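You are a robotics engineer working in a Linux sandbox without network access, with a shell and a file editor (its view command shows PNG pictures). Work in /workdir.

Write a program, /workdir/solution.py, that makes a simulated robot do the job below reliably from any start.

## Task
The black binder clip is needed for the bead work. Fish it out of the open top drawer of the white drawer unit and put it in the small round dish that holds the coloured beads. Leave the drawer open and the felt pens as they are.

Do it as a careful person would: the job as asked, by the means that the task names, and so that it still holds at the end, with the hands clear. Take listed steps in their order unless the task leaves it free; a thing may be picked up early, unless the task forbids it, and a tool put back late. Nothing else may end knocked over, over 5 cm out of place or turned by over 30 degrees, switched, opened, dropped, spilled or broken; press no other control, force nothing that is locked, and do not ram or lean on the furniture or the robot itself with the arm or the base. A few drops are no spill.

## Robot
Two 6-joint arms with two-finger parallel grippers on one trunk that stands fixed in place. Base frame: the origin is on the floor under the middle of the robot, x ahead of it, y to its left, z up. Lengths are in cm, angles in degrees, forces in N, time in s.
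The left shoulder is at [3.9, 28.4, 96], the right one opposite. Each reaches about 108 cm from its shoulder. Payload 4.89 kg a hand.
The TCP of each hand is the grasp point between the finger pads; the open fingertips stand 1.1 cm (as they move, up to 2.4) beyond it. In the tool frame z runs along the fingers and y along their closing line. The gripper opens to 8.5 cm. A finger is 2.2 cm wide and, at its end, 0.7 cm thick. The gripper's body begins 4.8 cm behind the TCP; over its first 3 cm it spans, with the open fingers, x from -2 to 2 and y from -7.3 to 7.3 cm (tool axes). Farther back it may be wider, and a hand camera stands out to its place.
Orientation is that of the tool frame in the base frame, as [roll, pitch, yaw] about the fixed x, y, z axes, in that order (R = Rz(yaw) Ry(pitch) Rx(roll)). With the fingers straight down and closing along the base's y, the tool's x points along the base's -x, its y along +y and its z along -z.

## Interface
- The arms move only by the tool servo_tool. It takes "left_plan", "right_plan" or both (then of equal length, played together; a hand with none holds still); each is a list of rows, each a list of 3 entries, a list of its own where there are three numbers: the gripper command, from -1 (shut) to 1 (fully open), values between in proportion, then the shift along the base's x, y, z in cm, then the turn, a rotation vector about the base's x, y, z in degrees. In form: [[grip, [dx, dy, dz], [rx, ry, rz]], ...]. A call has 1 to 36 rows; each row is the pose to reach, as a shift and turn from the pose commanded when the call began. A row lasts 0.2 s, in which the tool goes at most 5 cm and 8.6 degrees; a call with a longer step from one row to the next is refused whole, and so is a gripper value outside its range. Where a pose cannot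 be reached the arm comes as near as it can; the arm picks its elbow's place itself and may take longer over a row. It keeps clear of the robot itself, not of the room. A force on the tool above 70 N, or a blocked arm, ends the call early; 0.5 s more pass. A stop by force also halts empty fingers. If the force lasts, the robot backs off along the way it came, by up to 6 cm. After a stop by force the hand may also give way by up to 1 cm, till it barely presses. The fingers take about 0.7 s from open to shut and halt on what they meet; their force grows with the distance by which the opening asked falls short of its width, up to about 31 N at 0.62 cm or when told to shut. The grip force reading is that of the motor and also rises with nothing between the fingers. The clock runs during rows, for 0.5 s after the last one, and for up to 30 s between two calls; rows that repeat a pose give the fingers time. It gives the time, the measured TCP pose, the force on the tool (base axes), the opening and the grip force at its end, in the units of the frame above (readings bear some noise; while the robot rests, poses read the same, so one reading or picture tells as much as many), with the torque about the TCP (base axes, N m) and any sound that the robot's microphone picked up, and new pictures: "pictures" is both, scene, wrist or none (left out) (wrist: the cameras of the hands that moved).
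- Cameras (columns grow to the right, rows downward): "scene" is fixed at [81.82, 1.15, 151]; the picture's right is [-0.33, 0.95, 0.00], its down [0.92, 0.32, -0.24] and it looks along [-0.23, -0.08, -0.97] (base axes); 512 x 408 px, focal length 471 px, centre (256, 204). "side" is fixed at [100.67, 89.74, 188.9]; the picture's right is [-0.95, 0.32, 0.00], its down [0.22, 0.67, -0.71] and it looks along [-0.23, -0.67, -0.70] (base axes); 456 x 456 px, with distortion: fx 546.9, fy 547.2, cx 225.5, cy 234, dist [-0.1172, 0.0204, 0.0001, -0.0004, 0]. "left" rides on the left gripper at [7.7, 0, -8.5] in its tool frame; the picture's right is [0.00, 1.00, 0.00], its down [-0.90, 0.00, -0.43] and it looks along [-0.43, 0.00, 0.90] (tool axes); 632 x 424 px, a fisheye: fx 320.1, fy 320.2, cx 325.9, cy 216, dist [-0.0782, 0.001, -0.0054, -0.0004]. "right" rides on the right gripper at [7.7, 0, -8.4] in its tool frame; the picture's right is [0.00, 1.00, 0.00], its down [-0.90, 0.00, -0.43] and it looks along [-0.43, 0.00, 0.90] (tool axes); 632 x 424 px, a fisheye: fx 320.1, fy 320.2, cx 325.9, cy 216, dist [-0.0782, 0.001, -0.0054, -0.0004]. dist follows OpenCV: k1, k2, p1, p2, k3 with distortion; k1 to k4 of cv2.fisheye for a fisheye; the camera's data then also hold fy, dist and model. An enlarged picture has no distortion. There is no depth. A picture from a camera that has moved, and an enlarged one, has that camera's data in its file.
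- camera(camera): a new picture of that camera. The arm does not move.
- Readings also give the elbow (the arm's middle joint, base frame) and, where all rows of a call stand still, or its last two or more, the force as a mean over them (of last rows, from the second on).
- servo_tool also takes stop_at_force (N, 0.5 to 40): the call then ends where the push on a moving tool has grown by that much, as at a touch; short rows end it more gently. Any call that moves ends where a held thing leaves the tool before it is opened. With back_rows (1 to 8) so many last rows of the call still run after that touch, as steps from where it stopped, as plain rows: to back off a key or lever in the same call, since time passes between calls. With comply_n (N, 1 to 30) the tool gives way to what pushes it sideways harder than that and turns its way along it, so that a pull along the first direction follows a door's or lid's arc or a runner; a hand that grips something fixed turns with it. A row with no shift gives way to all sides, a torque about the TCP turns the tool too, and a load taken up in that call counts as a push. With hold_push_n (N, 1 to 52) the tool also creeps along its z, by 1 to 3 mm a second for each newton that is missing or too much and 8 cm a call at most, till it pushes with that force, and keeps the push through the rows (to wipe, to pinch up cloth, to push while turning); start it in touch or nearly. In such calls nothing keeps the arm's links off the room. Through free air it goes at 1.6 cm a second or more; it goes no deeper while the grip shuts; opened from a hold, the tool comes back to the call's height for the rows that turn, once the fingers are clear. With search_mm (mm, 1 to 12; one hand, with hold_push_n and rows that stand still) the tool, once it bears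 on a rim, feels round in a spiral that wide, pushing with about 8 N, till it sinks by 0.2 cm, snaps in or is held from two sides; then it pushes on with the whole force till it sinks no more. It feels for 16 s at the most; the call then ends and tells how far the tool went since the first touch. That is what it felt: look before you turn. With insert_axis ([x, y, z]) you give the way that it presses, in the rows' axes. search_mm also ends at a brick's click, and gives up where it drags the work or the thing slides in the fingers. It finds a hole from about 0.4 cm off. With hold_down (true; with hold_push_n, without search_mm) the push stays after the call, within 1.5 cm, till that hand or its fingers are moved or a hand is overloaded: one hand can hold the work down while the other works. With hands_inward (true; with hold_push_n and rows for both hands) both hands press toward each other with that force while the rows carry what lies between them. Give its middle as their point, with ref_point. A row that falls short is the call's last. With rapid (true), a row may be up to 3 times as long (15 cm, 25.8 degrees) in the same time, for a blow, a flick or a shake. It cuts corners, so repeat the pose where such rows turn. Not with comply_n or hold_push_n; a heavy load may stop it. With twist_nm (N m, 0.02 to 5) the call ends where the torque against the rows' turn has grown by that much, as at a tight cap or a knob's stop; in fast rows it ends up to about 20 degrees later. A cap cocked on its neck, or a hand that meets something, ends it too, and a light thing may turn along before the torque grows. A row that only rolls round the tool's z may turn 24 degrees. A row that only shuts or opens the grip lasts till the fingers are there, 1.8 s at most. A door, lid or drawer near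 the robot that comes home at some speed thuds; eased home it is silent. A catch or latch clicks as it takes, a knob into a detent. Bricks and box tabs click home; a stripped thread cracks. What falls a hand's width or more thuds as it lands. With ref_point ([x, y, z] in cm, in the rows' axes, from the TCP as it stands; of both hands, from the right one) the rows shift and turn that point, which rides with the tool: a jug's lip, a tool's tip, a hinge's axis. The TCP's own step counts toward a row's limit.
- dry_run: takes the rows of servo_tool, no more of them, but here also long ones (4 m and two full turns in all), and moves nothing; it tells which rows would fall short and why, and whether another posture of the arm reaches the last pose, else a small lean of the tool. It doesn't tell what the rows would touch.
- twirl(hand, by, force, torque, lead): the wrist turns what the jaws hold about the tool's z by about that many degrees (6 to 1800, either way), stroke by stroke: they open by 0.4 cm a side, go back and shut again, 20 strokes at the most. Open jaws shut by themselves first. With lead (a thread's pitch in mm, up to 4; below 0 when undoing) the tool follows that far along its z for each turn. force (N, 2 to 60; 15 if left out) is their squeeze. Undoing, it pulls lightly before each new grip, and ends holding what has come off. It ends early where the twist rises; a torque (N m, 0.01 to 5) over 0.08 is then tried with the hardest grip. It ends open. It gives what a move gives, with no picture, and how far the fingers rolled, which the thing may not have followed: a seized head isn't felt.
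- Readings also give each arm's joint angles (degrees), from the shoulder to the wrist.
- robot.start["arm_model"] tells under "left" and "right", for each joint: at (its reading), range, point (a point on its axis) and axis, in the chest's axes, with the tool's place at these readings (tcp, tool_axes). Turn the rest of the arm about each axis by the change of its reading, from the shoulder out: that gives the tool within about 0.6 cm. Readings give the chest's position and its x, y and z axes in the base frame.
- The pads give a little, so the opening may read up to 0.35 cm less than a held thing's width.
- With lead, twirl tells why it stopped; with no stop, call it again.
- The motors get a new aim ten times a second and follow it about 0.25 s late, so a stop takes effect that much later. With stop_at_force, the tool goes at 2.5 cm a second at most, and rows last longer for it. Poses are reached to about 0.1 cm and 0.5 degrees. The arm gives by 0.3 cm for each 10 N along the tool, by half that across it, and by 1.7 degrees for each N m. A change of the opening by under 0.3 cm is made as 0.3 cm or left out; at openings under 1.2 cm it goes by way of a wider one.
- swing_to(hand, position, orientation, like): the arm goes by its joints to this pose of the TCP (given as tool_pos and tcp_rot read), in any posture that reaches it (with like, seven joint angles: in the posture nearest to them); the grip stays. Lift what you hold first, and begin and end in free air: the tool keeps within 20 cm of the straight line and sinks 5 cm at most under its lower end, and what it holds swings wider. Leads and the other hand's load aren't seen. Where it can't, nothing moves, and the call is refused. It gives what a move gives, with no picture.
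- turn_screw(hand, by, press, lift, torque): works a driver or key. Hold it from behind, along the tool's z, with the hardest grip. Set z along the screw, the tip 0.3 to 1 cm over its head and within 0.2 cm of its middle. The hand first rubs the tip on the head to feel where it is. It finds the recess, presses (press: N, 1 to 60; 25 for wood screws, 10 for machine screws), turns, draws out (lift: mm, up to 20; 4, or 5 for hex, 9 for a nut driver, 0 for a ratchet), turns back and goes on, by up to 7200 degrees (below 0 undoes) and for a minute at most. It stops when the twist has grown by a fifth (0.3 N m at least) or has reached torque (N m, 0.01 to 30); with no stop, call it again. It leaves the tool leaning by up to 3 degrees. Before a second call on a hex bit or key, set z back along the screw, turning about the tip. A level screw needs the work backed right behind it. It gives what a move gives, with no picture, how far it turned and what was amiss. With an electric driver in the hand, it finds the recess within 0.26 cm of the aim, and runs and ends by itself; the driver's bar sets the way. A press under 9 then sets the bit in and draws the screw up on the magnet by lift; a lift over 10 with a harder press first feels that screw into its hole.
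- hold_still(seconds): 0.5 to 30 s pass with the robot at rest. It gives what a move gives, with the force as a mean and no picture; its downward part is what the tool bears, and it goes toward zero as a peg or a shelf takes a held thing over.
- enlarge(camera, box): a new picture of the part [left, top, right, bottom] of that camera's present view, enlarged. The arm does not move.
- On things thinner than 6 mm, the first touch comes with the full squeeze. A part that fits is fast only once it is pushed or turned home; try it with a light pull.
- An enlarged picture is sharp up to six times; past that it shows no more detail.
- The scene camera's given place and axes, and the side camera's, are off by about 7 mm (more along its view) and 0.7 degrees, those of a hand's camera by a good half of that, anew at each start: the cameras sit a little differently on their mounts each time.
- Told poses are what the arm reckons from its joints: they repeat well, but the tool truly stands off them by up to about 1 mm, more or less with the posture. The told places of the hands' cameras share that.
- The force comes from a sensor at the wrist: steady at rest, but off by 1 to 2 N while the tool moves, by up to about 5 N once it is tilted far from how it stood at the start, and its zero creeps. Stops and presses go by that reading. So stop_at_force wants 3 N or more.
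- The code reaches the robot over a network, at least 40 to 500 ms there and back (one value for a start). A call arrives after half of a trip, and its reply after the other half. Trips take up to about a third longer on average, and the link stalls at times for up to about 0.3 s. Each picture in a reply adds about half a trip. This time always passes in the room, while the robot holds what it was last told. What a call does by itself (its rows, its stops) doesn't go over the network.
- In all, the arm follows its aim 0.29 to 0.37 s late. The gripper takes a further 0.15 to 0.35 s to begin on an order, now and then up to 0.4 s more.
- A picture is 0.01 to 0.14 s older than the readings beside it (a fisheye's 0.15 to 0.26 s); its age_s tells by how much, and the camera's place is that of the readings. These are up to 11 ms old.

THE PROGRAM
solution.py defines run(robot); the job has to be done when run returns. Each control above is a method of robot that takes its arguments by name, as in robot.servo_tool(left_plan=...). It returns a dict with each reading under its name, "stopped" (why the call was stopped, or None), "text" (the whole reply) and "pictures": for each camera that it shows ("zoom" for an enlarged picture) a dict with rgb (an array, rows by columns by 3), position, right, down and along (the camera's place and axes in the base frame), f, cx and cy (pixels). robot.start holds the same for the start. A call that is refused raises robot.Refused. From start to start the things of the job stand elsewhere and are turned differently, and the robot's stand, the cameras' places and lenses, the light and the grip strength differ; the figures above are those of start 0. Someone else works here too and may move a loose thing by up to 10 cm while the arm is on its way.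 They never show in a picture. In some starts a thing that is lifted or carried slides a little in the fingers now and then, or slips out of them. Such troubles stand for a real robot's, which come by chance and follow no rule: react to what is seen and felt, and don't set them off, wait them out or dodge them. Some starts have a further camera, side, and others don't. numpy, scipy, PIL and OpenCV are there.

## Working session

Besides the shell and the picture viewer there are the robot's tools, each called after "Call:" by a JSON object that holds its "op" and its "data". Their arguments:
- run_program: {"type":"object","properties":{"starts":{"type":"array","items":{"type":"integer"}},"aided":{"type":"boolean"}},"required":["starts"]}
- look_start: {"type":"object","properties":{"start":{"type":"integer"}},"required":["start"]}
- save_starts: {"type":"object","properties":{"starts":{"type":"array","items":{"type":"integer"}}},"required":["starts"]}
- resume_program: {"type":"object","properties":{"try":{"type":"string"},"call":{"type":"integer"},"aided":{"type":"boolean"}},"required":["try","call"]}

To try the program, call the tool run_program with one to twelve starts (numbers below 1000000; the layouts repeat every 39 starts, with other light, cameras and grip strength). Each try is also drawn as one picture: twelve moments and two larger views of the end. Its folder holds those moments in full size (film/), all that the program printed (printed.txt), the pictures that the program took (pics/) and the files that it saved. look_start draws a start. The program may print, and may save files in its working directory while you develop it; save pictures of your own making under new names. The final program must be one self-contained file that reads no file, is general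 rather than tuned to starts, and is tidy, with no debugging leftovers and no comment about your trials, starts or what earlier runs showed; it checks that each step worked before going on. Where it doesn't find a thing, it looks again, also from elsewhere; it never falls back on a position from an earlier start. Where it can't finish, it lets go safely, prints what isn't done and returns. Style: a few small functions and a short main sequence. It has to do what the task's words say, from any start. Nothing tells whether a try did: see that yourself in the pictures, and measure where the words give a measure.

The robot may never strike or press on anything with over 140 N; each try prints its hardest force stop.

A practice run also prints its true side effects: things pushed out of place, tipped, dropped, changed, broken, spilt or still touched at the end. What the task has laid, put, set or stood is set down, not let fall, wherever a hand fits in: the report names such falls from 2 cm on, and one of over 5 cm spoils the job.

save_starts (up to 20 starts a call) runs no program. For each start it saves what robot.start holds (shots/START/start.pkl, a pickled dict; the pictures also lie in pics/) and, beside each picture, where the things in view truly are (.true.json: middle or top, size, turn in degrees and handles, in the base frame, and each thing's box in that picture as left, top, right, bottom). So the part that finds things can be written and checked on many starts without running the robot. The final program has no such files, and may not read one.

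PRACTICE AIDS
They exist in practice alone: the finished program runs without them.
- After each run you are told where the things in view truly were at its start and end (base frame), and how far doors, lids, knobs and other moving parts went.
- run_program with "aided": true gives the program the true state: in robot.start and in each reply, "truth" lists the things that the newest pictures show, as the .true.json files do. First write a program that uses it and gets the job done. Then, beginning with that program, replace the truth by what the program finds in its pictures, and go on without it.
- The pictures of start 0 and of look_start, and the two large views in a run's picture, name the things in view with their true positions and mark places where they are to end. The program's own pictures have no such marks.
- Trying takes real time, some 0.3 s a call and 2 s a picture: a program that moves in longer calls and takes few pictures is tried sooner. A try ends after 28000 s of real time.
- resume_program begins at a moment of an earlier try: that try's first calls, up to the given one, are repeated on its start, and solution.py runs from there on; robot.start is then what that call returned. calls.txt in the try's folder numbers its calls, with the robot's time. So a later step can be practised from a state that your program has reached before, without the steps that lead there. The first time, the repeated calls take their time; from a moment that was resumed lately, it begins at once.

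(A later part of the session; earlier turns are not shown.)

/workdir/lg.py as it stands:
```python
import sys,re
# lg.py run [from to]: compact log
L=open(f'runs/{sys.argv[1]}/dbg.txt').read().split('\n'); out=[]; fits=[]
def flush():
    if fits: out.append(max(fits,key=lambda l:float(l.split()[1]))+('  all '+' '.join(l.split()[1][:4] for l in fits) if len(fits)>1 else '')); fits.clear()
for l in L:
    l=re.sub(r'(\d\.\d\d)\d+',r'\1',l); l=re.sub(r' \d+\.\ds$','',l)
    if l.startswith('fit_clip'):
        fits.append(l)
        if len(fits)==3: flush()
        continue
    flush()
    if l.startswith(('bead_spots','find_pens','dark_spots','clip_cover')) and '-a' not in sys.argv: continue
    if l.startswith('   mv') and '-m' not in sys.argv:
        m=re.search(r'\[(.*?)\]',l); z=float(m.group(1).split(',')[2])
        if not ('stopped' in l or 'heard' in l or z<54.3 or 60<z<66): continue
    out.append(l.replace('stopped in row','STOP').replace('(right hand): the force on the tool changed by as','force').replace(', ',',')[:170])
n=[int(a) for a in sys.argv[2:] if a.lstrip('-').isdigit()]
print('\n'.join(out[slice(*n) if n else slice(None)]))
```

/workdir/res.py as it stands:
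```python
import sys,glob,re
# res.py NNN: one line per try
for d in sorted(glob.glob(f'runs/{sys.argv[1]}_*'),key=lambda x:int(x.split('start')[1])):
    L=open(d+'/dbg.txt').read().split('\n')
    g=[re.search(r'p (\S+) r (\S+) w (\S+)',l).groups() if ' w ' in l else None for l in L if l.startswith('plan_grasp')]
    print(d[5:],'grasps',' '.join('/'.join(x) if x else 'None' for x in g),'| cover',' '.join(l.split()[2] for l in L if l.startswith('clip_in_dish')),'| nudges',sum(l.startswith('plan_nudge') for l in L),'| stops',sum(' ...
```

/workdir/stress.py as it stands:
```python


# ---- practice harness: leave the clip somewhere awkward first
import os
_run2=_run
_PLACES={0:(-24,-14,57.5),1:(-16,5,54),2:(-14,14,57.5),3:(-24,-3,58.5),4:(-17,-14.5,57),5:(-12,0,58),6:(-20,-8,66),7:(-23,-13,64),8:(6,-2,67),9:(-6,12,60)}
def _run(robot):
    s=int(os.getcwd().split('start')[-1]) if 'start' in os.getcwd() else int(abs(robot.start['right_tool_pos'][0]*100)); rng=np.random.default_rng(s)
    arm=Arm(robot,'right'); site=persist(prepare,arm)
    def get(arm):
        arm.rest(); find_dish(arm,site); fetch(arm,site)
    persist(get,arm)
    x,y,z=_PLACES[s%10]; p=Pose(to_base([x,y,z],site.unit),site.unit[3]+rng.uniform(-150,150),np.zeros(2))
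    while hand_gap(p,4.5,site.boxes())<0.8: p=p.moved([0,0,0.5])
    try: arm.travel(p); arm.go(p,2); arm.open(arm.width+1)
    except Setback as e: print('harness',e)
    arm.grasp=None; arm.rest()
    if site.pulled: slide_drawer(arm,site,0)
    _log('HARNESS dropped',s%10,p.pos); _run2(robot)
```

```bash
cd /workdir && python3 res.py 020; for s in 80 41 132 93 54 145 106 67; do echo == $s; python3 lg.py 020_start$s 0 999 | sed -n '/HARNESS/,$p' | grep -vE "^fit_clip 0.[0-4].*all|^(fit_rim|find_unit|refine_unit|plan_release|plan_slide)" | sed 's/  all.*//' | grep -v "   mv" | cut -c1-125| head -22; done
```

```text
020_start41 grasps 0/0/3.2 0/4/3.3 34/0/3.2 | cover 7.94 | nudges 0 | stops 0 | slide 0
020_start54 grasps 0/0/3.2 10/0/3.2 | cover 6.57 | nudges 0 | stops 0 | slide 0
020_start67 grasps 0/0/3.2 42/0/3.63 10/0/3.2 0/0/2.07 | cover 10.73 | nudges 0 | stops 0 | slide 2
020_start80 grasps 0/0/3.2 0/0/2.07 | cover 6.34 | nudges 0 | stops 0 | slide 0
020_start93 grasps 0/0/3.2 -18/0/3.2 0/0/3.2 0/0/3.2 | cover 10.5 | nudges 0 | stops 1 | slide 0
020_start106 grasps 0/0/3.2 None 0/0/1.3 0/0/2.07 | cover 9.36 | nudges 0 | stops 0 | slide 2
020_start132 grasps 0/0/3.2 0/0/3.2 10/0/3.2 26/-4/3.29 10/0/3.2 | cover 12.51 | nudges 0 | stops 0 | slide 0
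020_start145 grasps 0/0/3.2 0/0/1.3 0/0/1.3 -18/0/1.3 0/-4/1.3 0/0/1.3 10/0/3.2 | cover 8.18 | nudges 0 | stops 4 | slide 0
== 80
HARNESS dropped 0 [56.49,-9.07,59.0]
fit_clip 0.67 flat [59.9, -8.46, 49.0, -89.0] | true [59.68, -8.43, 49.9] -89.0 0
plan_grasp [60.02,-6.31,51.56] h 91 p 0 r 0 w 2.07 op 3.27 gap 1.08 c 3.6
fit_clip 0.70 flat [59.8, -8.41, 49.0, -88.0] | true [59.68, -8.43, 49.9] -89.0 0
clip_in_dish True 6.34

== 41
HARNESS dropped 1 [64.65,9.75,54.0]
fit_clip 0.72 flat [65.35, 8.95, 49.0, -96.0] | true [65.0, 9.07, 50.5] -99.0 13
plan_grasp [64.4,9.05,51.7] h 174 p 34 r 0 w 3.2 op 4.4 gap 0.88 c 2.99
fit_clip 0.61 flat [65.65, 9.05, 49.0, -99.0] | true [65.0, 9.07, 50.5] -99.0 13
clip_in_dish True 7.94

== 132
HARNESS dropped 2 [66.42,13.94,58.0]
fit_clip 0.67 flat [64.74, 7.07, 49.0, 93.0] | true [61.19, 6.59, 49.8] -83.0 179
   dry right hand would fall short: row 4 (row 4: joint 3 at its end (1 is at the shoulder); short by 0.7 cm and 1.0 
   dry right hand would fall short: row 3,4,5 (row 3: joint 3 at its end (1 is at the shoulder); short by 0.7 cm an
   dry right hand would fall short: row 4 (row 4: joint 3 at its end (1 is at the shoulder); short by 0.5 cm and 1.0 
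   dry right hand would fall short: row 3,4,5 (row 3: the arm is stretched; short by 0.6 cm and 1.0 degrees; anothe
   dry right hand would fall short: row 4,5 (row 4: joint 3 at its end (1 is at the shoulder); short by 1.9 cm and 3
plan_grasp [65.45,6.96,51.9] h 363 p 26 r -4 w 3.29 op 4.49 gap 0.58 c 4.29
fit_clip 0.72 flat [64.59, 7.12, 49.0, 98.0] | true [61.19, 6.59, 49.8] -83.0 179
PRINT Setback: STOP 5 (right hand): the held thing left the tool; the commanded pose is now the measured one.
fit_clip 0.80 flat [67.17, 7.42, 49.0, 91.0] | true [63.68, 7.14, 50.0] -88.0 167
   dry right hand would fall short: row 4,5 (row 4: joint 3 at its end (1 is at the shoulder); short by 2.1 cm and 4
   dry right hand would fall short: row 4,5 (row 4: joint 3 at its end (1 is at the shoulder); short by 2.3 cm and 4
   dry right hand would fall short: row 4,5 (row 4: joint 3 at its end (1 is at the shoulder); short by 1.2 cm and 2
   dry right hand would fall short: row 4 (row 4: joint 3 at its end (1 is at the shoulder); short by 1.0 cm and 2.0 
plan_grasp [67.6,7.42,52.6] h 361 p 10 r 0 w 3.2 op 4.4 gap 1.01 c 4.2
fit_clip 0.81 flat [67.27, 7.22, 49.0, 92.0] | true [63.68, 7.14, 50.0] -88.0 167
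clip_in_dish True 12.51

== 93
HARNESS dropped 3 [56.61,-3.19,58.5]
fit_clip 0.81 flat [65.21, -7.98, 49.0, 151.0] | true [65.06, -7.81, 49.9] 150.0 0
plan_grasp [65.07,-8.25,51.49] h 421 p 0 r 0 w 3.2 op 4.4 gap 3.46 c 0.1
fit_clip 0.87 flat [65.21, -7.78, 49.0, 149.0] | true [65.06, -7.81, 49.9] 150.0 0
PRINT Setback: STOP 8 (right hand): the held thing left the tool; the commanded pose is now the measured one.
fit_clip 0.56 on_its_ba [63.43, -10.44, 49.0, -25.0] | true [64.07, -8.32, 51.6] 157.0 97
plan_grasp [63.41,-10.47,51.49] h 65 p 0 r 0 w 3.2 op 4.4 gap 2.67 c 0.12
fit_clip 0.46 on_its_ba [63.63, -9.69, 49.0, -24.0] | true [64.07, -8.32, 51.6] 157.0 97
clip_in_dish True 10.5

== 54
HARNESS dropped 4 [63.56,-14.35,58.0]
fit_clip 0.87 flat [62.58, -8.64, 49.0, 76.0] | true [62.56, -8.75, 49.9] 75.0 0
plan_grasp [62.6,-8.65,51.64] h 346 p 10 r 0 w 3.2 op 4.4 gap 1.71 c 0.42
fit_clip 0.76 flat [62.58, -8.74, 49.0, 75.0] | true [62.56, -8.75, 49.9] 75.0 0
clip_in_dish True 6.57

== 145
HARNESS dropped 5 [73.68,5.02,58.0]
fit_clip 0.68 flat [73.75, 4.56, 49.0, -56.0] | true [73.26, 4.36, 50.6] -57.0 4
plan_grasp [76.07,6.12,51.58] h 34 p 0 r 0 w 1.3 op 2.5 gap 1.6 c 3.43
fit_clip 0.60 flat [73.45, 4.96, 49.0, -61.0] | true [73.26, 4.36, 50.6] -57.0 4
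PRINT Setback: the fingers did not get hold of the clip.
fit_clip 0.67 flat [73.89, 4.66, 49.0, -57.0] | true [73.24, 4.49, 50.6] -58.0 4
plan_grasp [76.74,6.51,51.58] h 33 p 0 r 0 w 1.3 op 2.5 gap 2.38 c 3.79
fit_clip 0.62 flat [73.74, 5.01, 49.0, -58.0] | true [73.24, 4.49, 50.6] -58.0 4
PRINT Setback: the fingers did not get hold of the clip.
fit_clip 0.68 flat [73.86, 4.66, 49.0, -57.0] | true [73.34, 4.49, 50.6] -58.0 3
plan_grasp [75.54,5.75,51.8] h 33 p -18 r 0 w 1.3 op 2.5 gap 1.63 c 4.29
fit_clip 0.52 flat [74.36, 5.56, 49.0, -62.0] | true [73.34, 4.49, 50.6] -58.0 3
PRINT Setback: the clip is no longer where it was seen.
fit_clip 0.68 flat [73.95, 4.71, 49.0, -58.0] | true [73.34, 4.49, 50.6] -58.0 3
plan_grasp [76.42,6.05,51.7] h 32 p 0 r -4 w 1.3 op 2.5 gap 1.91 c 4.53
fit_clip 0.62 flat [73.6, 4.81, 49.0, -57.0] | true [73.34, 4.49, 50.6] -58.0 3
PRINT Setback: the fingers did not get hold of the clip.
fit_clip 0.70 flat [73.9, 4.76, 49.0, -59.0] | true [73.31, 4.54, 50.6] -60.0 7
plan_grasp [76.81,6.51,51.58] h 31 p 0 r 0 w 1.3 op 2.5 gap 2.38 c 4.8
fit_clip 0.62 flat [73.75, 4.96, 49.0, -60.0] | true [73.31, 4.54, 50.6] -60.0 7
PRINT Setback: the fingers did not get hold of the clip.
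fit_clip 0.72 flat [73.91, 4.81, 49.0, -62.0] | true [73.31, 4.54, 50.5] -60.0 13
== 106
HARNESS dropped 6 [65.52,-2.87,66.0]
fit_clip 0.76 flat [77.08, -7.63, 49.0, 101.0] | true [73.61, -8.33, 49.3] -79.0 166
plan_grasp [76.5,-5.55,51.56] h 101 p 0 r 0 w 2.07 op 3.27 gap 1.97 c 2.99
fit_clip 0.73 flat [76.88, -7.53, 49.0, 102.0] | true [73.61, -8.33, 49.3] -79.0 166
clip_in_dish True 9.36

== 67
HARNESS dropped 7 [62.45,-7.93,64.0]
fit_clip 0.75 flat [77.77, -8.32, 49.0, -115.0] | true [77.73, -8.4, 49.9] -114.0 0
plan_grasp [78.83,-6.44,51.56] h 65 p 0 r 0 w 2.07 op 3.27 gap 1.38 c 2.87
fit_clip 0.69 flat [77.67, -8.02, 49.0, -115.0] | true [77.73, -8.4, 49.9] -114.0 0
clip_in_dish True 10.73
```

```bash
cd /workdir && wc -l sol.py dbg.py stress.py && sed -n 1,330p sol.py
```

```text
  926 sol.py
   60 dbg.py
   19 stress.py
 1005 total
"""Take the binder clip out of the open drawer and lay it in the bead dish.

Lengths are in cm, angles in degrees. A `spot` is [x, y, z, yaw]: where a thing stands.
Things are found by fitting their edges to plan views made from the pictures.
"""
from collections import namedtuple
from functools import lru_cache
from itertools import product

import cv2
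import numpy as np
from scipy.spatial.transform import Rotation

# Drawer unit, from the floor under the middle of its top's front edge; x points into it.
FLOOR, TOP = 49.0, 60.0
DRAWER_AREA, TOP_AREA = (-26.9, 6, -16.6, 16.6), (0, 56, -21, 21)
TOP_BOX = (0, 56, -21, 21, 57.7, TOP)
FRONT_BOXES = [(-28, -26.9, -17.8, 17.8, 48, 54.9), (-30, -28.1, -21, 21, 44, 57.5)]
SIDE_BOXES = [(-28, 20, -17.8, -16.6, 48, 54.9), (-28, 20, 16.6, 17.8, 48, 54.9)]
ROOM_BOXES = [(-40, 100, 29, 100, 0, 76), (-100, 100, -100, -64, 0, 200)]  # desk and wall
PEN_BOX = (-2.6, 11.8, -0.6, 0.6, -1, 0.6)  # low, so that the fingertips may pass close over the pens
DISH_BOX = (-4.2, 4.2, -4.2, 4.2, 0, 3.1)
RIM_RADIUS, RIM_HEIGHT, BEAD_HEIGHT = 4.12, 3.1, 1.6

# The clip, from the middle of its wedge-shaped body; x runs across its width, y along its handles.
PROFILE = [(1.2, -0.28), (0.73, -0.03), (0.26, 0.22), (-0.21, 0.47), (-0.68, 0.72), (-0.74, 0.2), (-0.8, -0.3),
           (-0.87, -0.82), (-0.2, -0.66), (0.5, -0.5)]
BODY = np.array([(x, y, z) for x in np.linspace(-1.6, 1.6, 9) for y, z in PROFILE])
HANDLES = np.array([(x * side, y, -0.12 - 0.125 * y) for side in (1, -1)
                    for x, y in [(0.53, 1.7), (0.65, 3.85), (0.3, 4.28)][::side]])
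# The ways it can rest: (tilt, height of that middle, holds). A hold is (aim point, heading, drawback).
RESTS = {
    "flat": ([0, 0, 0], 0.85,
             [((0, y, 0), 90, abs(y - 0.3)) for y in (0.3, 0.7, -0.2, 1.1, -0.7)]  # the body's two ends
             + [((0, y, 2), 90, 1.5) for y in (-0.3, 0.3)]  # the same, above the height of the pens
             + [((0, y, -0.5), 90, 1.6) for y in (2.8, 3.4)]  # the handles
             + [((x, 0.2, -0.3), 0, 1.3) for x in (2.15, -2.15)]),  # back and jaw, beside the handles
    "on its back": ([96, 0, 0], 0.78,
                    [((0, 0.3, z), 90, abs(z)) for z in (0, 0.6, -0.6)] + [((0, 3.6, -0.5), 90, 1)]),
    "on its end": ([0, 90, 0], 1.6, [((-0.5, 1.7, -0.3), 0, 0)])}

CAMERA = np.array([7.7, 0, -8.6])  # in the tool frame
STANDS = [(-10, -3, 76, 0), (-15, 0, 76, 0), (-15, 0, 70, 40), (-10, 7, 76, 15), (-18, -9, 76, 15)]  # x, y, z, lean
TOP_SIGHTS = [(8, -9, TOP), (8, 9, TOP), (25, -9, TOP), (22, 9, TOP)]
TRAVEL_Z = 68.5
MARGIN = 0.55
WIDE_OPEN = 8.53
ROUNDS = 10


class Setback(Exception):
    """A step did not work; the job goes on from a fresh look."""


class Site:
    """What is known of the work place."""

    def __init__(self, unit):
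        self.unit, self.dish, self.dish_tones, self.pens = unit, None, [], []
        self.pulled = 0.0  # how much further out the drawer stands than at first

    def boxes(self, sides=SIDE_BOXES):
        """All that the hand must keep off, as (spot, box)."""
        drawer = np.r_[to_base([-self.pulled, 0, 0], self.unit), self.unit[3]]
        return ([(self.unit, box) for box in ROOM_BOXES + [TOP_BOX]] + [(self.dish, DISH_BOX)]
                + [(drawer, box) for box in FRONT_BOXES + sides] + [(pen, PEN_BOX) for pen in self.pens])

    def floor_in_sight(self, view):
        """The part of the drawer's floor that the unit's top does not hide from a camera."""
        x, _, z = to_local(view["position"], self.unit)
        return DRAWER_AREA[0] - self.pulled, min(-x * (57.7 - FLOOR) / (z - 57.7), 15), *DRAWER_AREA[2:]


# ---------------------------------------------------------------- geometry

def turn(vector):
    return cv2.Rodrigues(np.radians(np.array(vector, float)))[0]


def to_base(points, spot):
    return np.asarray(points, float) @ turn([0, 0, spot[3]]).T + spot[:3]


def to_local(points, spot):
    return (np.asarray(points, float) - spot[:3]) @ turn([0, 0, spot[3]])


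def bearing(vector):
    return np.degrees(np.arctan2(vector[1], vector[0]))


def towards(angle):
    return np.array([np.cos(np.radians(angle)), np.sin(np.radians(angle))])


def wrap(angle):
    return (angle + 180) % 360 - 180


def trace(corners, gap):
    """Points along a chain of corners, about `gap` apart."""
    corners = np.array(corners, float)
    return np.vstack([np.linspace(a, b, int(np.linalg.norm(b - a) / gap) + 2)[:-1]
                      for a, b in zip(corners, corners[1:])] + [corners[-1:]])


def distance(points, boxes):
    """Distance of each point from the nearest (spot, box); negative inside."""
    spots, limits = (np.array(column, float) for column in zip(*boxes))
    x, y, z = np.moveaxis(np.asarray(points)[..., None, :] - spots[:, :3], -1, 0)
    cos, sin = towards(spots[:, 3])
    out = np.array([np.maximum(low - value, value - high) for value, low, high in
                    zip((cos * x + sin * y, cos * y - sin * x, z), limits.T[::2], limits.T[1::2])])
    return (np.linalg.norm(np.maximum(out, 0), axis=0) + np.minimum(out.max(0), 0)).min(-1, initial=99)


class Pose(namedtuple("Pose", "pos heading lean")):
    """Tool pose: fingers down, turned by `heading`, the wrist tipped along the vector `lean`."""

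    @property
    def axes(self):
        tip = turn([-self.lean[1], self.lean[0], 0])
        return tip @ turn([0, 0, self.heading]) @ np.diag([-1.0, 1, -1])

    def moved(self, shift):
        return self._replace(pos=self.pos + shift)

    def back(self, length):
        return self.moved(-length * self.axes[:, 2])

    def way_to(self, goal, count):
        return [Pose(*(a + (b - a) * (i + 1) / count for a, b in zip(self, goal))) for i in range(count)]

    def clear(self):
        """This pose drawn back along the fingers to the travelling height."""
        return self.back(min(0, self.pos[2] - TRAVEL_Z) / self.axes[2, 2])


# ---------------------------------------------------------------- shapes

def fingertip(opening):
    """How far the fingertips stand beyond the TCP."""
    return np.sqrt(5.75 ** 2 - (opening / 2 - 0.57) ** 2) - 3.3


def finger_shape(opening):
    """Points on the outline of one finger, in the tool frame."""
    h, t = opening / 2, fingertip(opening)
    outer = trace([(1.1, h, t), (1.1, h + 0.8, t), (1.1, h + 0.9, t - 1.5), (1.4, h + 3.1, t - 4.8),
                   (1.4, 6.9, -7), (1.4, 6.7, -9.5)], 0.7)
    inner = trace([(1.1, h, t - 1.5), (2, h + 1.3, t - 4), (2, h, t - 4.5), (2, 2, -7)], 1.0)
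    return np.vstack([outer, inner, outer * [-1, 1, 1], inner * [-1, 1, 1]])


@lru_cache
def hand_shape(opening):
    """Balls (x, y, z, radius) in the tool frame that cover fingers, body and camera."""
    fingers = np.vstack([finger_shape(opening) * [1, side, 1] for side in (1, -1)])
    body = [(0, 0, z, 4.2) for z in (-10.3, -13, -16, -19, -22)] + [(5, 0, -12.5, 2.5)]
    camera = [(8.2 + x, y, -9.6 + x / 2, 1.9) for x in (-1.2, 1.2) for y in (-1.2, 1.2)]
    return np.vstack([np.c_[fingers, np.zeros(len(fingers))], body, camera])


class Clip(namedtuple("Clip", "spot rest")):
    """The clip at a spot, in one of its RESTS."""

    def placed(self, points):
        """Points of the clip's own frame in the base frame."""
        tilt, height, _ = RESTS[self.rest]
        return to_base(np.asarray(points, float) @ turn(tilt).T + [0, 0, height], self.spot)

    def marks(self, eye):
        """Marks along the outline of the body and along the handles, as they show from `eye`."""
        def flat(points):
            rays = self.placed(points) - eye
            return to_local(eye + rays * (self.spot[2] + 1 - eye[2]) / rays[:, 2:], self.spot)[:, :2]

        outline, wire = cv2.convexHull(np.float32(flat(BODY)))[:, 0], flat(trace(HANDLES, 0.25))
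        chains = np.vstack([outline, outline[:1]]), wire
        return edge_marks([(1, a, b) for chain in chains for a, b in zip(chain, chain[1:])], 0.28)


def edge_marks(lines, gap):
    """Marks (x, y, z, direction) along level lines given as (z, start, end)."""
    marks = []
    for z, a, b in lines:
        count = max(1, round(np.linalg.norm(np.subtract(b, a)) / gap))
        points = a + np.outer((np.arange(count) + 0.5) / count, np.subtract(b, a))
        marks.append(np.c_[points, np.tile([z, bearing(np.subtract(b, a))], (count, 1))])
    return np.vstack(marks)


def mirrored(marks, axis):
    flip = [-1, 1, 1, -1] if axis == "x" else [1, -1, 1, -1]
    return np.vstack([marks, marks * flip])


def finger_marks():
    """Edges of the open finger pads as the hand camera sees them, in the tool frame."""
    face, tip = 4.265, 1.1
    lines = [(tip, (-0.5, face), (0.5, face))] + 2 * [(tip, (0.77, face + 0.15), (0.77, face + 0.6))]
    rails = [(z, (x, face)) for z in (0.3, -1.1, -2.4) for x in (1.1, -1.1)] + [(0.3, (1.1, face + 0.75))]
    for z, point in rails:
        along = 0.15 * towards(bearing(point - CAMERA[:2]))
        lines.append((z, point - along, point + along))
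    return mirrored(edge_marks(lines, 0.25), "y")


CLIP = np.vstack([BODY, trace(HANDLES, 0.4)])
UNIT_MARKS = mirrored(edge_marks([
    (TOP, (0, 1), (0, 20)), (TOP, (1, 21), (25, 21)),
    (57.4, (-30, 1), (-30, 20)), (57.4, (-28.1, 1), (-28.1, 20)),
    (54.8, (-27, 17.8), (-2, 17.8)), (54.8, (-26, 16.6), (-2, 16.6))], 2.0), "y")
PEN_MARKS = mirrored(edge_marks([(0.5, (3, 0.47), (11, 0.47))], 0.5), "y")
RIM_MARKS = np.array([(*RIM_RADIUS * towards(a), RIM_HEIGHT, a + 90) for a in range(0, 360, 5)])


# ---------------------------------------------------------------- seeing

def project(view, points):
    """Pixels (column, row) at which base-frame points show in a picture."""
    rel = np.asarray(points, float) - view["position"]
    x, y, z = (rel @ view[axis] for axis in ("right", "down", "along"))
    radius = np.hypot(x, y) + 1e-9
    if view.get("model") == "fisheye":
        angle = np.arctan2(radius, z)
        bent = angle * np.polyval([*view["dist"][::-1], 1], angle ** 2)
    else:
        bent = radius / np.maximum(z, 1e-3)
        if "dist" in view:
            bent = bent * np.polyval([*view["dist"][1::-1], 1], np.minimum(bent, 1) ** 2)
    return np.stack([view["cx"] + view["f"] * x / radius * bent,
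                     view["cy"] + view.get("fy", view["f"]) * y / radius * bent], -1)


def plan_view(view, middle, half, step):
    """The picture laid on the level plane through `middle`, and the point of each cell."""
    ticks = np.arange(-round(half / step), round(half / step) + 1) * step
    points = np.stack(np.meshgrid(ticks, ticks, [0], indexing="ij"), -1)[:, :, 0] + middle[:3]
    pixels = project(view, points).astype(np.float32)
    rgb = view["rgb"].astype(np.float32)
    spacing = np.linalg.norm(np.diff(pixels[len(ticks) // 2], axis=0), axis=1)[len(ticks) // 2]
    if spacing > 1.5:
        rgb = cv2.GaussianBlur(rgb, (0, 0), min(0.4 * spacing, 5))
    return cv2.remap(rgb, pixels, None, cv2.INTER_LINEAR, borderValue=(np.nan,) * 3), points


def edge_field(image, faint):
    """Edge direction of each cell as a complex number of double angle; size 1 on a clear edge."""
    gx, gy = np.gradient(cv2.GaussianBlur(np.log(image + 20), (0, 0), 0.9), axis=(0, 1))
    xx, yy, xy = (cv2.GaussianBlur(m.mean(2), (0, 0), 0.6) for m in (gx * gx, gy * gy, gx * gy))
    return np.nan_to_num(-(xx - yy + 2j * xy) * np.nan_to_num(1 / (xx + yy + faint ** 2))).astype(np.complex64)


def fit(view, marks, near, reach, step, turns=(0,), faint=0.03):
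    """(score, spot) where the marks lie best on edges, within `reach` and `turns` of spot `near`.

    Marks that depend on the thing's spot are given as a function of it.
    """
    spots = [near + [0, 0, 0, angle] for angle in turns]
    sets = [marks(spot) if callable(marks) else marks for spot in spots]
    half = reach + max(np.hypot(*one[:, :2].T).max() for one in sets) + 2 * step
    fields = {z: edge_field(plan_view(view, near[:3] + [0, 0, z], half, step)[0], faint)
              for z in set(sets[0][:, 2])}
    n, middle, found = int(reach / step), round(half / step), []
    for spot, one in zip(spots, sets):
        cells = np.round(one[:, :3] @ turn([0, 0, spot[3]]).T / step).astype(int) + middle - n
        phases = np.exp(-2j * np.radians(one[:, 3] + spot[3])).astype(np.complex64)
        score = sum((fields[z][i:i + 2 * n + 1, j:j + 2 * n + 1] * phase).real
                    for (i, j, _), z, phase in zip(cells, one[:, 2], phases)) / len(one)
        i, j = np.unravel_index(score.argmax(), score.shape)
        found.append((score[i, j], spot + [(i - n) * step, (j - n) * step, 0, 0]))
    return best(found)


def best(found):
    return max(found, key=lambda item: item[0], default=(0, None))


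def within(points, unit, area):
    local = to_local(points, unit)[..., :2]
    return ((local > area[::2]) & (local < area[1::2])).all(-1)


def area_view(view, unit, area, z, step):
    """Plan view of an area of the unit, with its points and the cells that belong to it."""
    middle = to_base([np.mean(area[:2]), np.mean(area[2:]), z], unit)
    image, points = plan_view(view, middle, np.hypot(area[1] - area[0], area[3] - area[2]) / 2, step)
    return np.nan_to_num(image), points, within(points, unit, area) & np.isfinite(image[..., 0])


def darkness(grey, span):
    """How much darker each cell is than its surroundings, for spots up to `span` cells wide."""
    return cv2.morphologyEx(np.log(grey + 10), cv2.MORPH_BLACKHAT, np.ones((span, span), np.uint8))


def peaks(values, points, least, apart, count):
    """The points of the highest separate hills of `values`."""
    values, found = values.copy(), []
    while len(found) < count and values.max() > least:
        found.append(points[np.unravel_index(values.argmax(), values.shape)])
        values[np.linalg.norm(points - found[-1], axis=-1) < apart] = 0
    return found


def dark_spots(view, unit, area, level):
    """Places in an area that are dark and wide enough to be the clip's body."""
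    image, points, inside = area_view(view, unit, area, level + 1.3, 0.15)
    disc = cv2.getStructuringElement(cv2.MORPH_ELLIPSE, (11, 11))
    dark = cv2.morphologyEx(darkness(image.max(2), 35) * inside, cv2.MORPH_OPEN, disc)
    return [np.array([*p[:2], level, 0]) for p in peaks(cv2.blur(dark, (9, 9)), points, 0.25, 3, 3)]


def bead_spots(view, unit):
    """Places on the unit's top where red and green lie close together."""
    image, points, inside = area_view(view, unit, TOP_AREA, TOP + BEAD_HEIGHT, 0.2)
    red, green, blue = np.moveaxis(np.log(image + 10), 2, 0)
    reds, greens = (cv2.GaussianBlur(np.float32(mask & inside), (0, 0), 7) for mask in (
        red - np.maximum(green, blue) > 0.45, (green - red > 0.2) & (green - blue > 0.05)))
    return [np.array([*p[:2], TOP, 0]) for p in peaks(np.sqrt(reds * greens), points, 0.02, 6, 2)]


def inner_tones(view, dish):
    """Plan view of the inside of the dish, in tones that do not depend on the light."""
    image, points = plan_view(view, dish[:3] + [0, 0, BEAD_HEIGHT], RIM_RADIUS, 0.1)
    inside = np.linalg.norm(points[..., :2] - dish[:2], axis=-1) < 3.3
    tones = np.log(cv2.GaussianBlur(np.nan_to_num(image), (0, 0), 1) + 10)
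    return np.float32((tones - np.percentile(tones[inside], 80, axis=0)) * inside[..., None])
```

```bash
cd /workdir && sed -n 330,660p sol.py
```

```text
def find_pens(view, unit, area):
    """Spots of the pens' coloured caps, each turned towards its barrel."""
    image, points, inside = area_view(view, unit, area, FLOOR + 0.5, 0.1)
    tint = cv2.GaussianBlur(np.log(image + 10), (0, 0), 1)
    caps = (np.ptp(tint - np.median(tint[inside], 0), axis=2) > 0.25) & inside
    count, labels = cv2.connectedComponents(np.uint8(caps))
    pens = []
    for cells in (points[labels == label][:, :2] for label in range(1, count)):
        if 150 < len(cells) < 1000:
            cap = np.array([*cells.mean(0), FLOOR, bearing(np.linalg.eigh(np.cov(cells.T))[1][:, 1])])
            pens.append(fit(view, PEN_MARKS, cap, 0.2, 0.1, np.r_[-6:7:2, 174:187:2], 0.02)[1])
    return pens


def find_unit(robot):
    """Rough spot of the drawer unit, from the fixed cameras."""
    for camera in [name for name in ("scene", "side") if name in robot.start["pictures"]] * 2:
        view = robot.camera(camera=camera)["pictures"][camera]
        middle = view["position"] + view["along"] * (FLOOR - view["position"][2]) / view["along"][2]
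        near = np.array([*middle[:2], 0, bearing(middle)])
        score, unit = fit(view, UNIT_MARKS, near, 50, 0.5, np.arange(-90, 91, 2), 0.05)
        if score > 0.3:
            return unit
    raise Setback("the drawer unit was not found")


# ---------------------------------------------------------------- arm

class Arm:
    """One arm with its hand and its camera."""

    def __init__(self, robot, side):
        self.robot, self.side, self.model = robot, side, robot.start["arm_model"][side]
        self.chest = np.array(robot.start["chest position"])
        self.grip, self.heading, self.mount = 1.0, 0.0, (np.zeros(3), 0.0)
        self.view, self.grasp, self.missed = None, None, []
        self.read(robot.hold_still(seconds=0.5))

    def read(self, reply):
        rotation = Rotation.from_euler("xyz", reply[self.side + "_tcp_rot"], degrees=True).as_matrix()
        up = -rotation[:, 2]
        lean = towards(bearing(up)) * np.degrees(np.arccos(min(up[2], 1)))
        heading = bearing(-turn([lean[1], -lean[0], 0]) @ rotation[:, 0])
        self.heading += wrap(heading - self.heading)
        self.pose = Pose(np.array(reply[self.side + "_tool_pos"]), self.heading, lean)
        self.width = reply[self.side + "_grip_width"]

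    def outward(self, point):
        """Bearing of a point from the shoulder."""
        return bearing(point[:3] - self.chest - self.model["point"][0])

    def unwound(self, pose):
        """The pose with the heading at which the last joint is within its range."""
        middle = self.outward(pose.pos) - 10
        return pose._replace(heading=middle + wrap(pose.heading - middle))

    def joints_for(self, pose):
        """Where the joints lie at a pose; None if it is out of reach or near a joint's limit."""
        at, axis, point, limits = (np.array(self.model[key]) for key in ("at", "axis", "point", "range"))
        pose, angles = self.unwound(pose), at.copy()
        pan = self.outward(pose.pos) - bearing(self.model["tcp"] - point[0])
        angles[0] += pan * axis[0, 2]
        angles[6] += (pose.heading - pan) * axis[6, 2]
        for _ in range(25):
            rotation, origin, axes, joints = np.eye(3), self.chest, [], []
            for a, p, change in zip(axis, point, angles - at):
                axes.append(rotation @ a)
                joints.append(rotation @ p + origin)
                rotation = rotation @ turn(a * change)
                origin = joints[-1] - rotation @ p
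            tcp = rotation @ self.model["tcp"] + origin
            twist = cv2.Rodrigues(pose.axes @ self.model["tool_axes"] @ rotation.T)[0].ravel()
            error = np.r_[pose.pos - tcp, 30 * twist]
            if np.linalg.norm(error) < 0.1:
                free = (angles > limits[:, 0] + 10) & (angles < limits[:, 1] - 10)
                return joints if np.delete(free, 2).all() else None
            jacobian = np.c_[np.cross(axes, tcp - np.array(joints)), 30 * np.array(axes)].T
            step = np.degrees(jacobian.T @ np.linalg.solve(jacobian @ jacobian.T + np.eye(6), error))
            angles += step * min(1, 25 / np.abs(step).max())
        return None

    def reaches(self, pose, boxes=()):
        """Whether the arm can come down to a pose, with its wrist off the boxes."""
        joints = self.joints_for(pose)
        if joints is None or boxes and distance(joints[4:6], boxes).min() < 7.5:
            return False
        way = self.pose.way_to(self.unwound(pose.clear()), 4) + [pose]
        return "fall short" not in self.robot.dry_run(**self.plan(way))["text"]

    def plan(self, way):
        return {self.side + "_plan": [
            [self.grip, (pose.pos - self.pose.pos).tolist(),
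             np.degrees(cv2.Rodrigues(pose.axes @ self.pose.axes.T)[0]).ravel().tolist()] for pose in way]}

    def play(self, way, **options):
        reply = self.robot.servo_tool(**self.plan(way), **options)
        self.read(reply)
        return reply["stopped"]

    def move(self, goal, step=3.5, **options):
        """Go straight to a pose; tells why the move stopped early, if it did."""
        start, goal = self.pose, self.unwound(goal)
        swing = abs(goal.heading - start.heading) + np.linalg.norm(goal.lean - start.lean)
        way = start.way_to(goal, int(max(np.linalg.norm(goal.pos - start.pos) / step, swing / 7.5)) + 1)
        for part in (way[first:first + 22] for first in range(0, len(way), 22)):
            stopped = self.play(part + part[-1:], **options)
            if stopped:
                return stopped
        return None

    def go(self, goal, step=3.5, **options):
        """Go straight to a pose, and make sure of being there."""
        for _ in range(2):
            stopped = self.move(goal, step, **options)
            if stopped:
                raise Setback(stopped)
            if np.linalg.norm(self.pose.pos - goal.pos) < 0.6:
                return
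        raise Setback("the hand did not get to its goal")

    def withdraw(self):
        """Draw back along the fingers to the travelling height."""
        if self.pose.pos[2] < TRAVEL_Z - 0.5:
            self.go(self.pose.clear(), 2)

    def travel(self, goal):
        self.withdraw()
        self.go(goal.clear())

    def rest(self):
        """Come up to the travelling height, with the fingers wide open unless they hold the clip."""
        self.withdraw()
        if not self.holding() and self.grip < 1:
            self.open(WIDE_OPEN)

    def open(self, width):
        self.grip = float(np.clip(width / 4.265 - 1, -1, 1))
        self.play([self.pose] * 4)

    def holding(self):
        return self.grasp is not None and self.grip == -1 and self.width > 0.6

    def misses(self, pose):
        """How often the hand has been at this place in vain."""
        return sum(np.linalg.norm(pos - pose.pos) < 0.8 for pos in self.missed)

    def calibrate(self):
        """Find how the camera really sits on the hand, from where the open fingers show."""
        view, axes = self.robot.camera(camera=self.side)["pictures"][self.side], self.pose.axes
        told = (view["position"] - self.pose.pos) @ axes
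        view = dict(view, position=told, **{key: view[key] @ axes for key in ("right", "down", "along")})
        score, spot = best(fit(view, finger_marks(), np.array([0, 0, z, 0]), 1.4, 0.04, (-0.5, 0, 0.5), 0.04)
                           for z in np.arange(-1.3, 1.31, 0.1))
        if score < 0.55:
            raise Setback("the fingers were not made out in the hand camera")
        self.mount = to_local(told, spot) - told, -spot[3]

    def corrected(self, view):
        """A picture of the hand camera with its true place, and with the fingers blanked out."""
        axes = self.pose.axes
        roll = turn(axes[:, 2] * self.mount[1])
        view = dict(view, position=view["position"] + axes @ self.mount[0], rgb=view["rgb"].astype(np.float32),
                    **{key: roll @ view[key] for key in ("right", "down", "along")})
        for side in (1, -1):
            pixels = project(view, (finger_shape(self.width) * [1, side, 1]) @ axes.T + self.pose.pos)
            outline = cv2.convexHull(np.int32(pixels.clip(-9999, 9999)))
            cv2.fillConvexPoly(view["rgb"], outline, (np.nan,) * 3)
            cv2.polylines(view["rgb"], [outline], True, (np.nan,) * 3, int(view["f"] / 40))
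        return view

    def look(self):
        self.view = self.corrected(self.robot.camera(camera=self.side)["pictures"][self.side])
        return self.view

    def zoom(self, spot, half):
        """An enlarged picture of the surroundings of a spot; `look` comes first."""
        around = [(*half * towards(a), z) for a in range(0, 360, 45) for z in (0, 3)]
        pixels = project(self.view, spot[:3] + around)
        size = np.array(self.view["rgb"].shape[1::-1]) - 1
        low, high = np.clip(pixels.min(0), 0, size - 40), np.clip(pixels.max(0), 40, size)
        reply = self.robot.enlarge(camera=self.side, box=[int(v) for v in (*low, *high)])
        return self.corrected(reply["pictures"]["zoom"])


# ---------------------------------------------------------------- finding

def survey(arm, unit, stands):
    """Look into the drawer from each of the stands that is in reach."""
    for *point, lean in stands:
        pose = Pose(to_base(point, unit), unit[3], -lean * towards(unit[3]))
        if arm.reaches(pose):
            arm.travel(pose)
            yield arm.look()


def close_views(arm, points):
    """Look at each of the points that is in reach, in the part of the picture that the fingers leave free."""
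    for point in points:
        heading = arm.outward(point)
        for lean, sight in product((0, 10, 20, 30, 40), ([-6, 0, 19], [-10, 0, 19])):
            pose = Pose(np.zeros(3), heading, -lean * towards(heading))
            pose = pose.moved(point[:3] - pose.axes @ (CAMERA + sight)).clear()
            if arm.reaches(pose):
                arm.travel(pose)
                yield arm.look()
                break


def refine_unit(view, unit):
    _, unit = fit(view, UNIT_MARKS, unit, 5, 0.25, np.arange(-3, 3.1, 1))
    score, unit = fit(view, UNIT_MARKS, unit, 0.5, 0.1, np.arange(-1, 1.1, 0.25), 0.02)
    if score < 0.35:
        raise Setback("the drawer was not made out from close by")
    return unit


def fit_clip(view, near, reach, spread):
    """(score, clip) of the best fit within `reach` and `spread` degrees of the clip `near`."""
    def marks(spot):
        return Clip(spot, near.rest).marks(view["position"])

    _, spot = fit(view, marks, near.spot, reach, 0.1, np.arange(-spread, spread, 5), 0.05)
    score, spot = fit(view, marks, spot, 0.3, 0.05, np.arange(-5, 5.1, 1))
    return score, Clip(spot, near.rest)


def spot_clip(arm, site, area, level, least):
    """The clip if the present view shows it in the area, outside the dish."""
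    for near in dark_spots(arm.view, site.unit, area, level):
        if np.linalg.norm(near[:3] - site.dish[:3]) > RIM_RADIUS:
            view = arm.zoom(near, 6)
            score, clip = best(fit_clip(view, Clip(near, rest), 1.4, 180) for rest in RESTS)
            if score > least:
                return clip
    return None


def find_clip(arm, site):
    """The clip if it is in the drawer or on the unit's top; notes where the pens lie."""
    for count, view in enumerate(survey(arm, site.unit, STANDS)):
        area = site.floor_in_sight(view)
        if count == 0:
            site.pens = find_pens(view, site.unit, area)
        clip = spot_clip(arm, site, area, FLOOR, 0.5)
        if clip:
            return clip
    for _ in close_views(arm, to_base(TOP_SIGHTS, site.unit)):
        clip = spot_clip(arm, site, TOP_AREA, TOP, 0.6)
        if clip:
            return clip
    return None


def fit_rim(view, near, reach):
    _, dish = fit(view, RIM_MARKS, near, reach, 0.1, faint=0.02)
    return fit(view, RIM_MARKS, dish, 0.2, 0.05, faint=0.012)


def dish_guesses(arm, site):
    """Look where the dish was last, where the scene camera shows beads, then over all the top."""
    for view in close_views(arm, [] if site.dish is None else [site.dish]):
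        yield site.dish
        yield from bead_spots(view, site.unit)
    scene = arm.robot.camera(camera="scene")["pictures"]["scene"]
    for view in close_views(arm, [*bead_spots(scene, site.unit), *to_base(TOP_SIGHTS, site.unit)]):
        yield from bead_spots(view, site.unit)


def find_dish(arm, site):
    """Note where the dish stands, known by its beads and its rim, and how its inside looks."""
    for near in dish_guesses(arm, site):
        view = arm.zoom(near, 6.5)
        score, dish = fit_rim(view, near, 2.5)
        if score > 0.38:
            site.dish = dish
            site.dish_tones.append(inner_tones(view, dish))
            return
    raise Setback("the dish was not found")


def clip_in_dish(arm, site):
    """Whether the dish has kept its place and over 2 cm2 of its inside look other than at first."""
    place = site.dish
    find_dish(arm, site)
    first, now, around = site.dish_tones[0], site.dish_tones[-1], np.ones((5, 5), np.uint8)
    covered = ((now < cv2.erode(first, around) - 0.2) | (now > cv2.dilate(first, around) + 0.2)).any(2)
    return np.linalg.norm(site.dish - place) < 1.5 and covered.sum() * 0.1 ** 2 > 2


# ---------------------------------------------------------------- planning

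Grasp = namedtuple("Grasp", "cost pose width opening clip")
SKEWS, ROLLS = range(-45, 46, 15), range(-8, 9, 4)
SWINGS = (0, 180, 90, 270, 45, 135, 225, 315)
PITCHES = (0, -10, 10, -18, 18, -26, 26, -34, 34, -42, 42)


def hand_gap(pose, opening, boxes, backs=(0, 1, 2, 3.5, 5, 7, 10, 14, 18, 23)):
    """Least distance between the hand and the boxes while it comes in along its fingers."""
    balls = hand_shape(round(opening, 1))
    points = (balls[:, :3] - np.outer(backs, [0, 0, 1])[:, None]) @ pose.axes.T + pose.pos
    return (distance(points, boxes) - balls[:, 3]).min()


def pinch(clip, hold, flip, skew, pitch, roll):
    """The grasp at one of the clip's holds, with the fingertips just off the floor; None if the pads miss it."""
    aim, heading, drawback = hold
    heading += clip.spot[3] + flip + skew
    pose = Pose(clip.placed(aim), heading, pitch * towards(heading) + roll * towards(heading + 90))
    axes = pose.axes
    x, y, z = ((clip.placed(CLIP) - pose.pos) @ axes).T
    swept = y[np.abs(x) < 1.3]
    middle, opening = (swept.min() + swept.max()) / 2, np.ptp(swept) + 1.2
    corner = middle * axes[2, 1] - 1.1 * abs(axes[2, 0]) - (opening / 2 + 0.5) * abs(axes[2, 1])
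    depth = min((pose.pos[2] + corner - clip.spot[2] - 0.13) / -axes[2, 2], 1.6)
    bite = np.minimum(1.1 - np.abs(x), depth - z)
    firm = min(bite[y < swept.min() + 0.25].max(), bite[y > swept.max() - 0.25].max())
    if firm < 0.18:
        return None
    cost = drawback + abs(skew) / 6 + (pitch / 30) ** 2 + (roll / 6) ** 2 + 4 * max(0, 0.8 - firm)
    width = np.ptp(swept)
    return Grasp(cost, pose.moved(axes @ [0, middle, depth - fingertip(width)]), width, opening, clip)


def look_back(grasp, boxes):
    """How far back from a grasp the wide open hand has room and the clip in sight, or None."""
    for length in (6, 9, 12, 16):
        pose = grasp.pose.back(length)
        ray = np.linspace(grasp.clip.placed([0, 0, 0]), pose.pos + pose.axes @ CAMERA, 40)[6:]
        if distance(ray, boxes).min() > 0.8 and hand_gap(pose, WIDE_OPEN, boxes) > 1:
```

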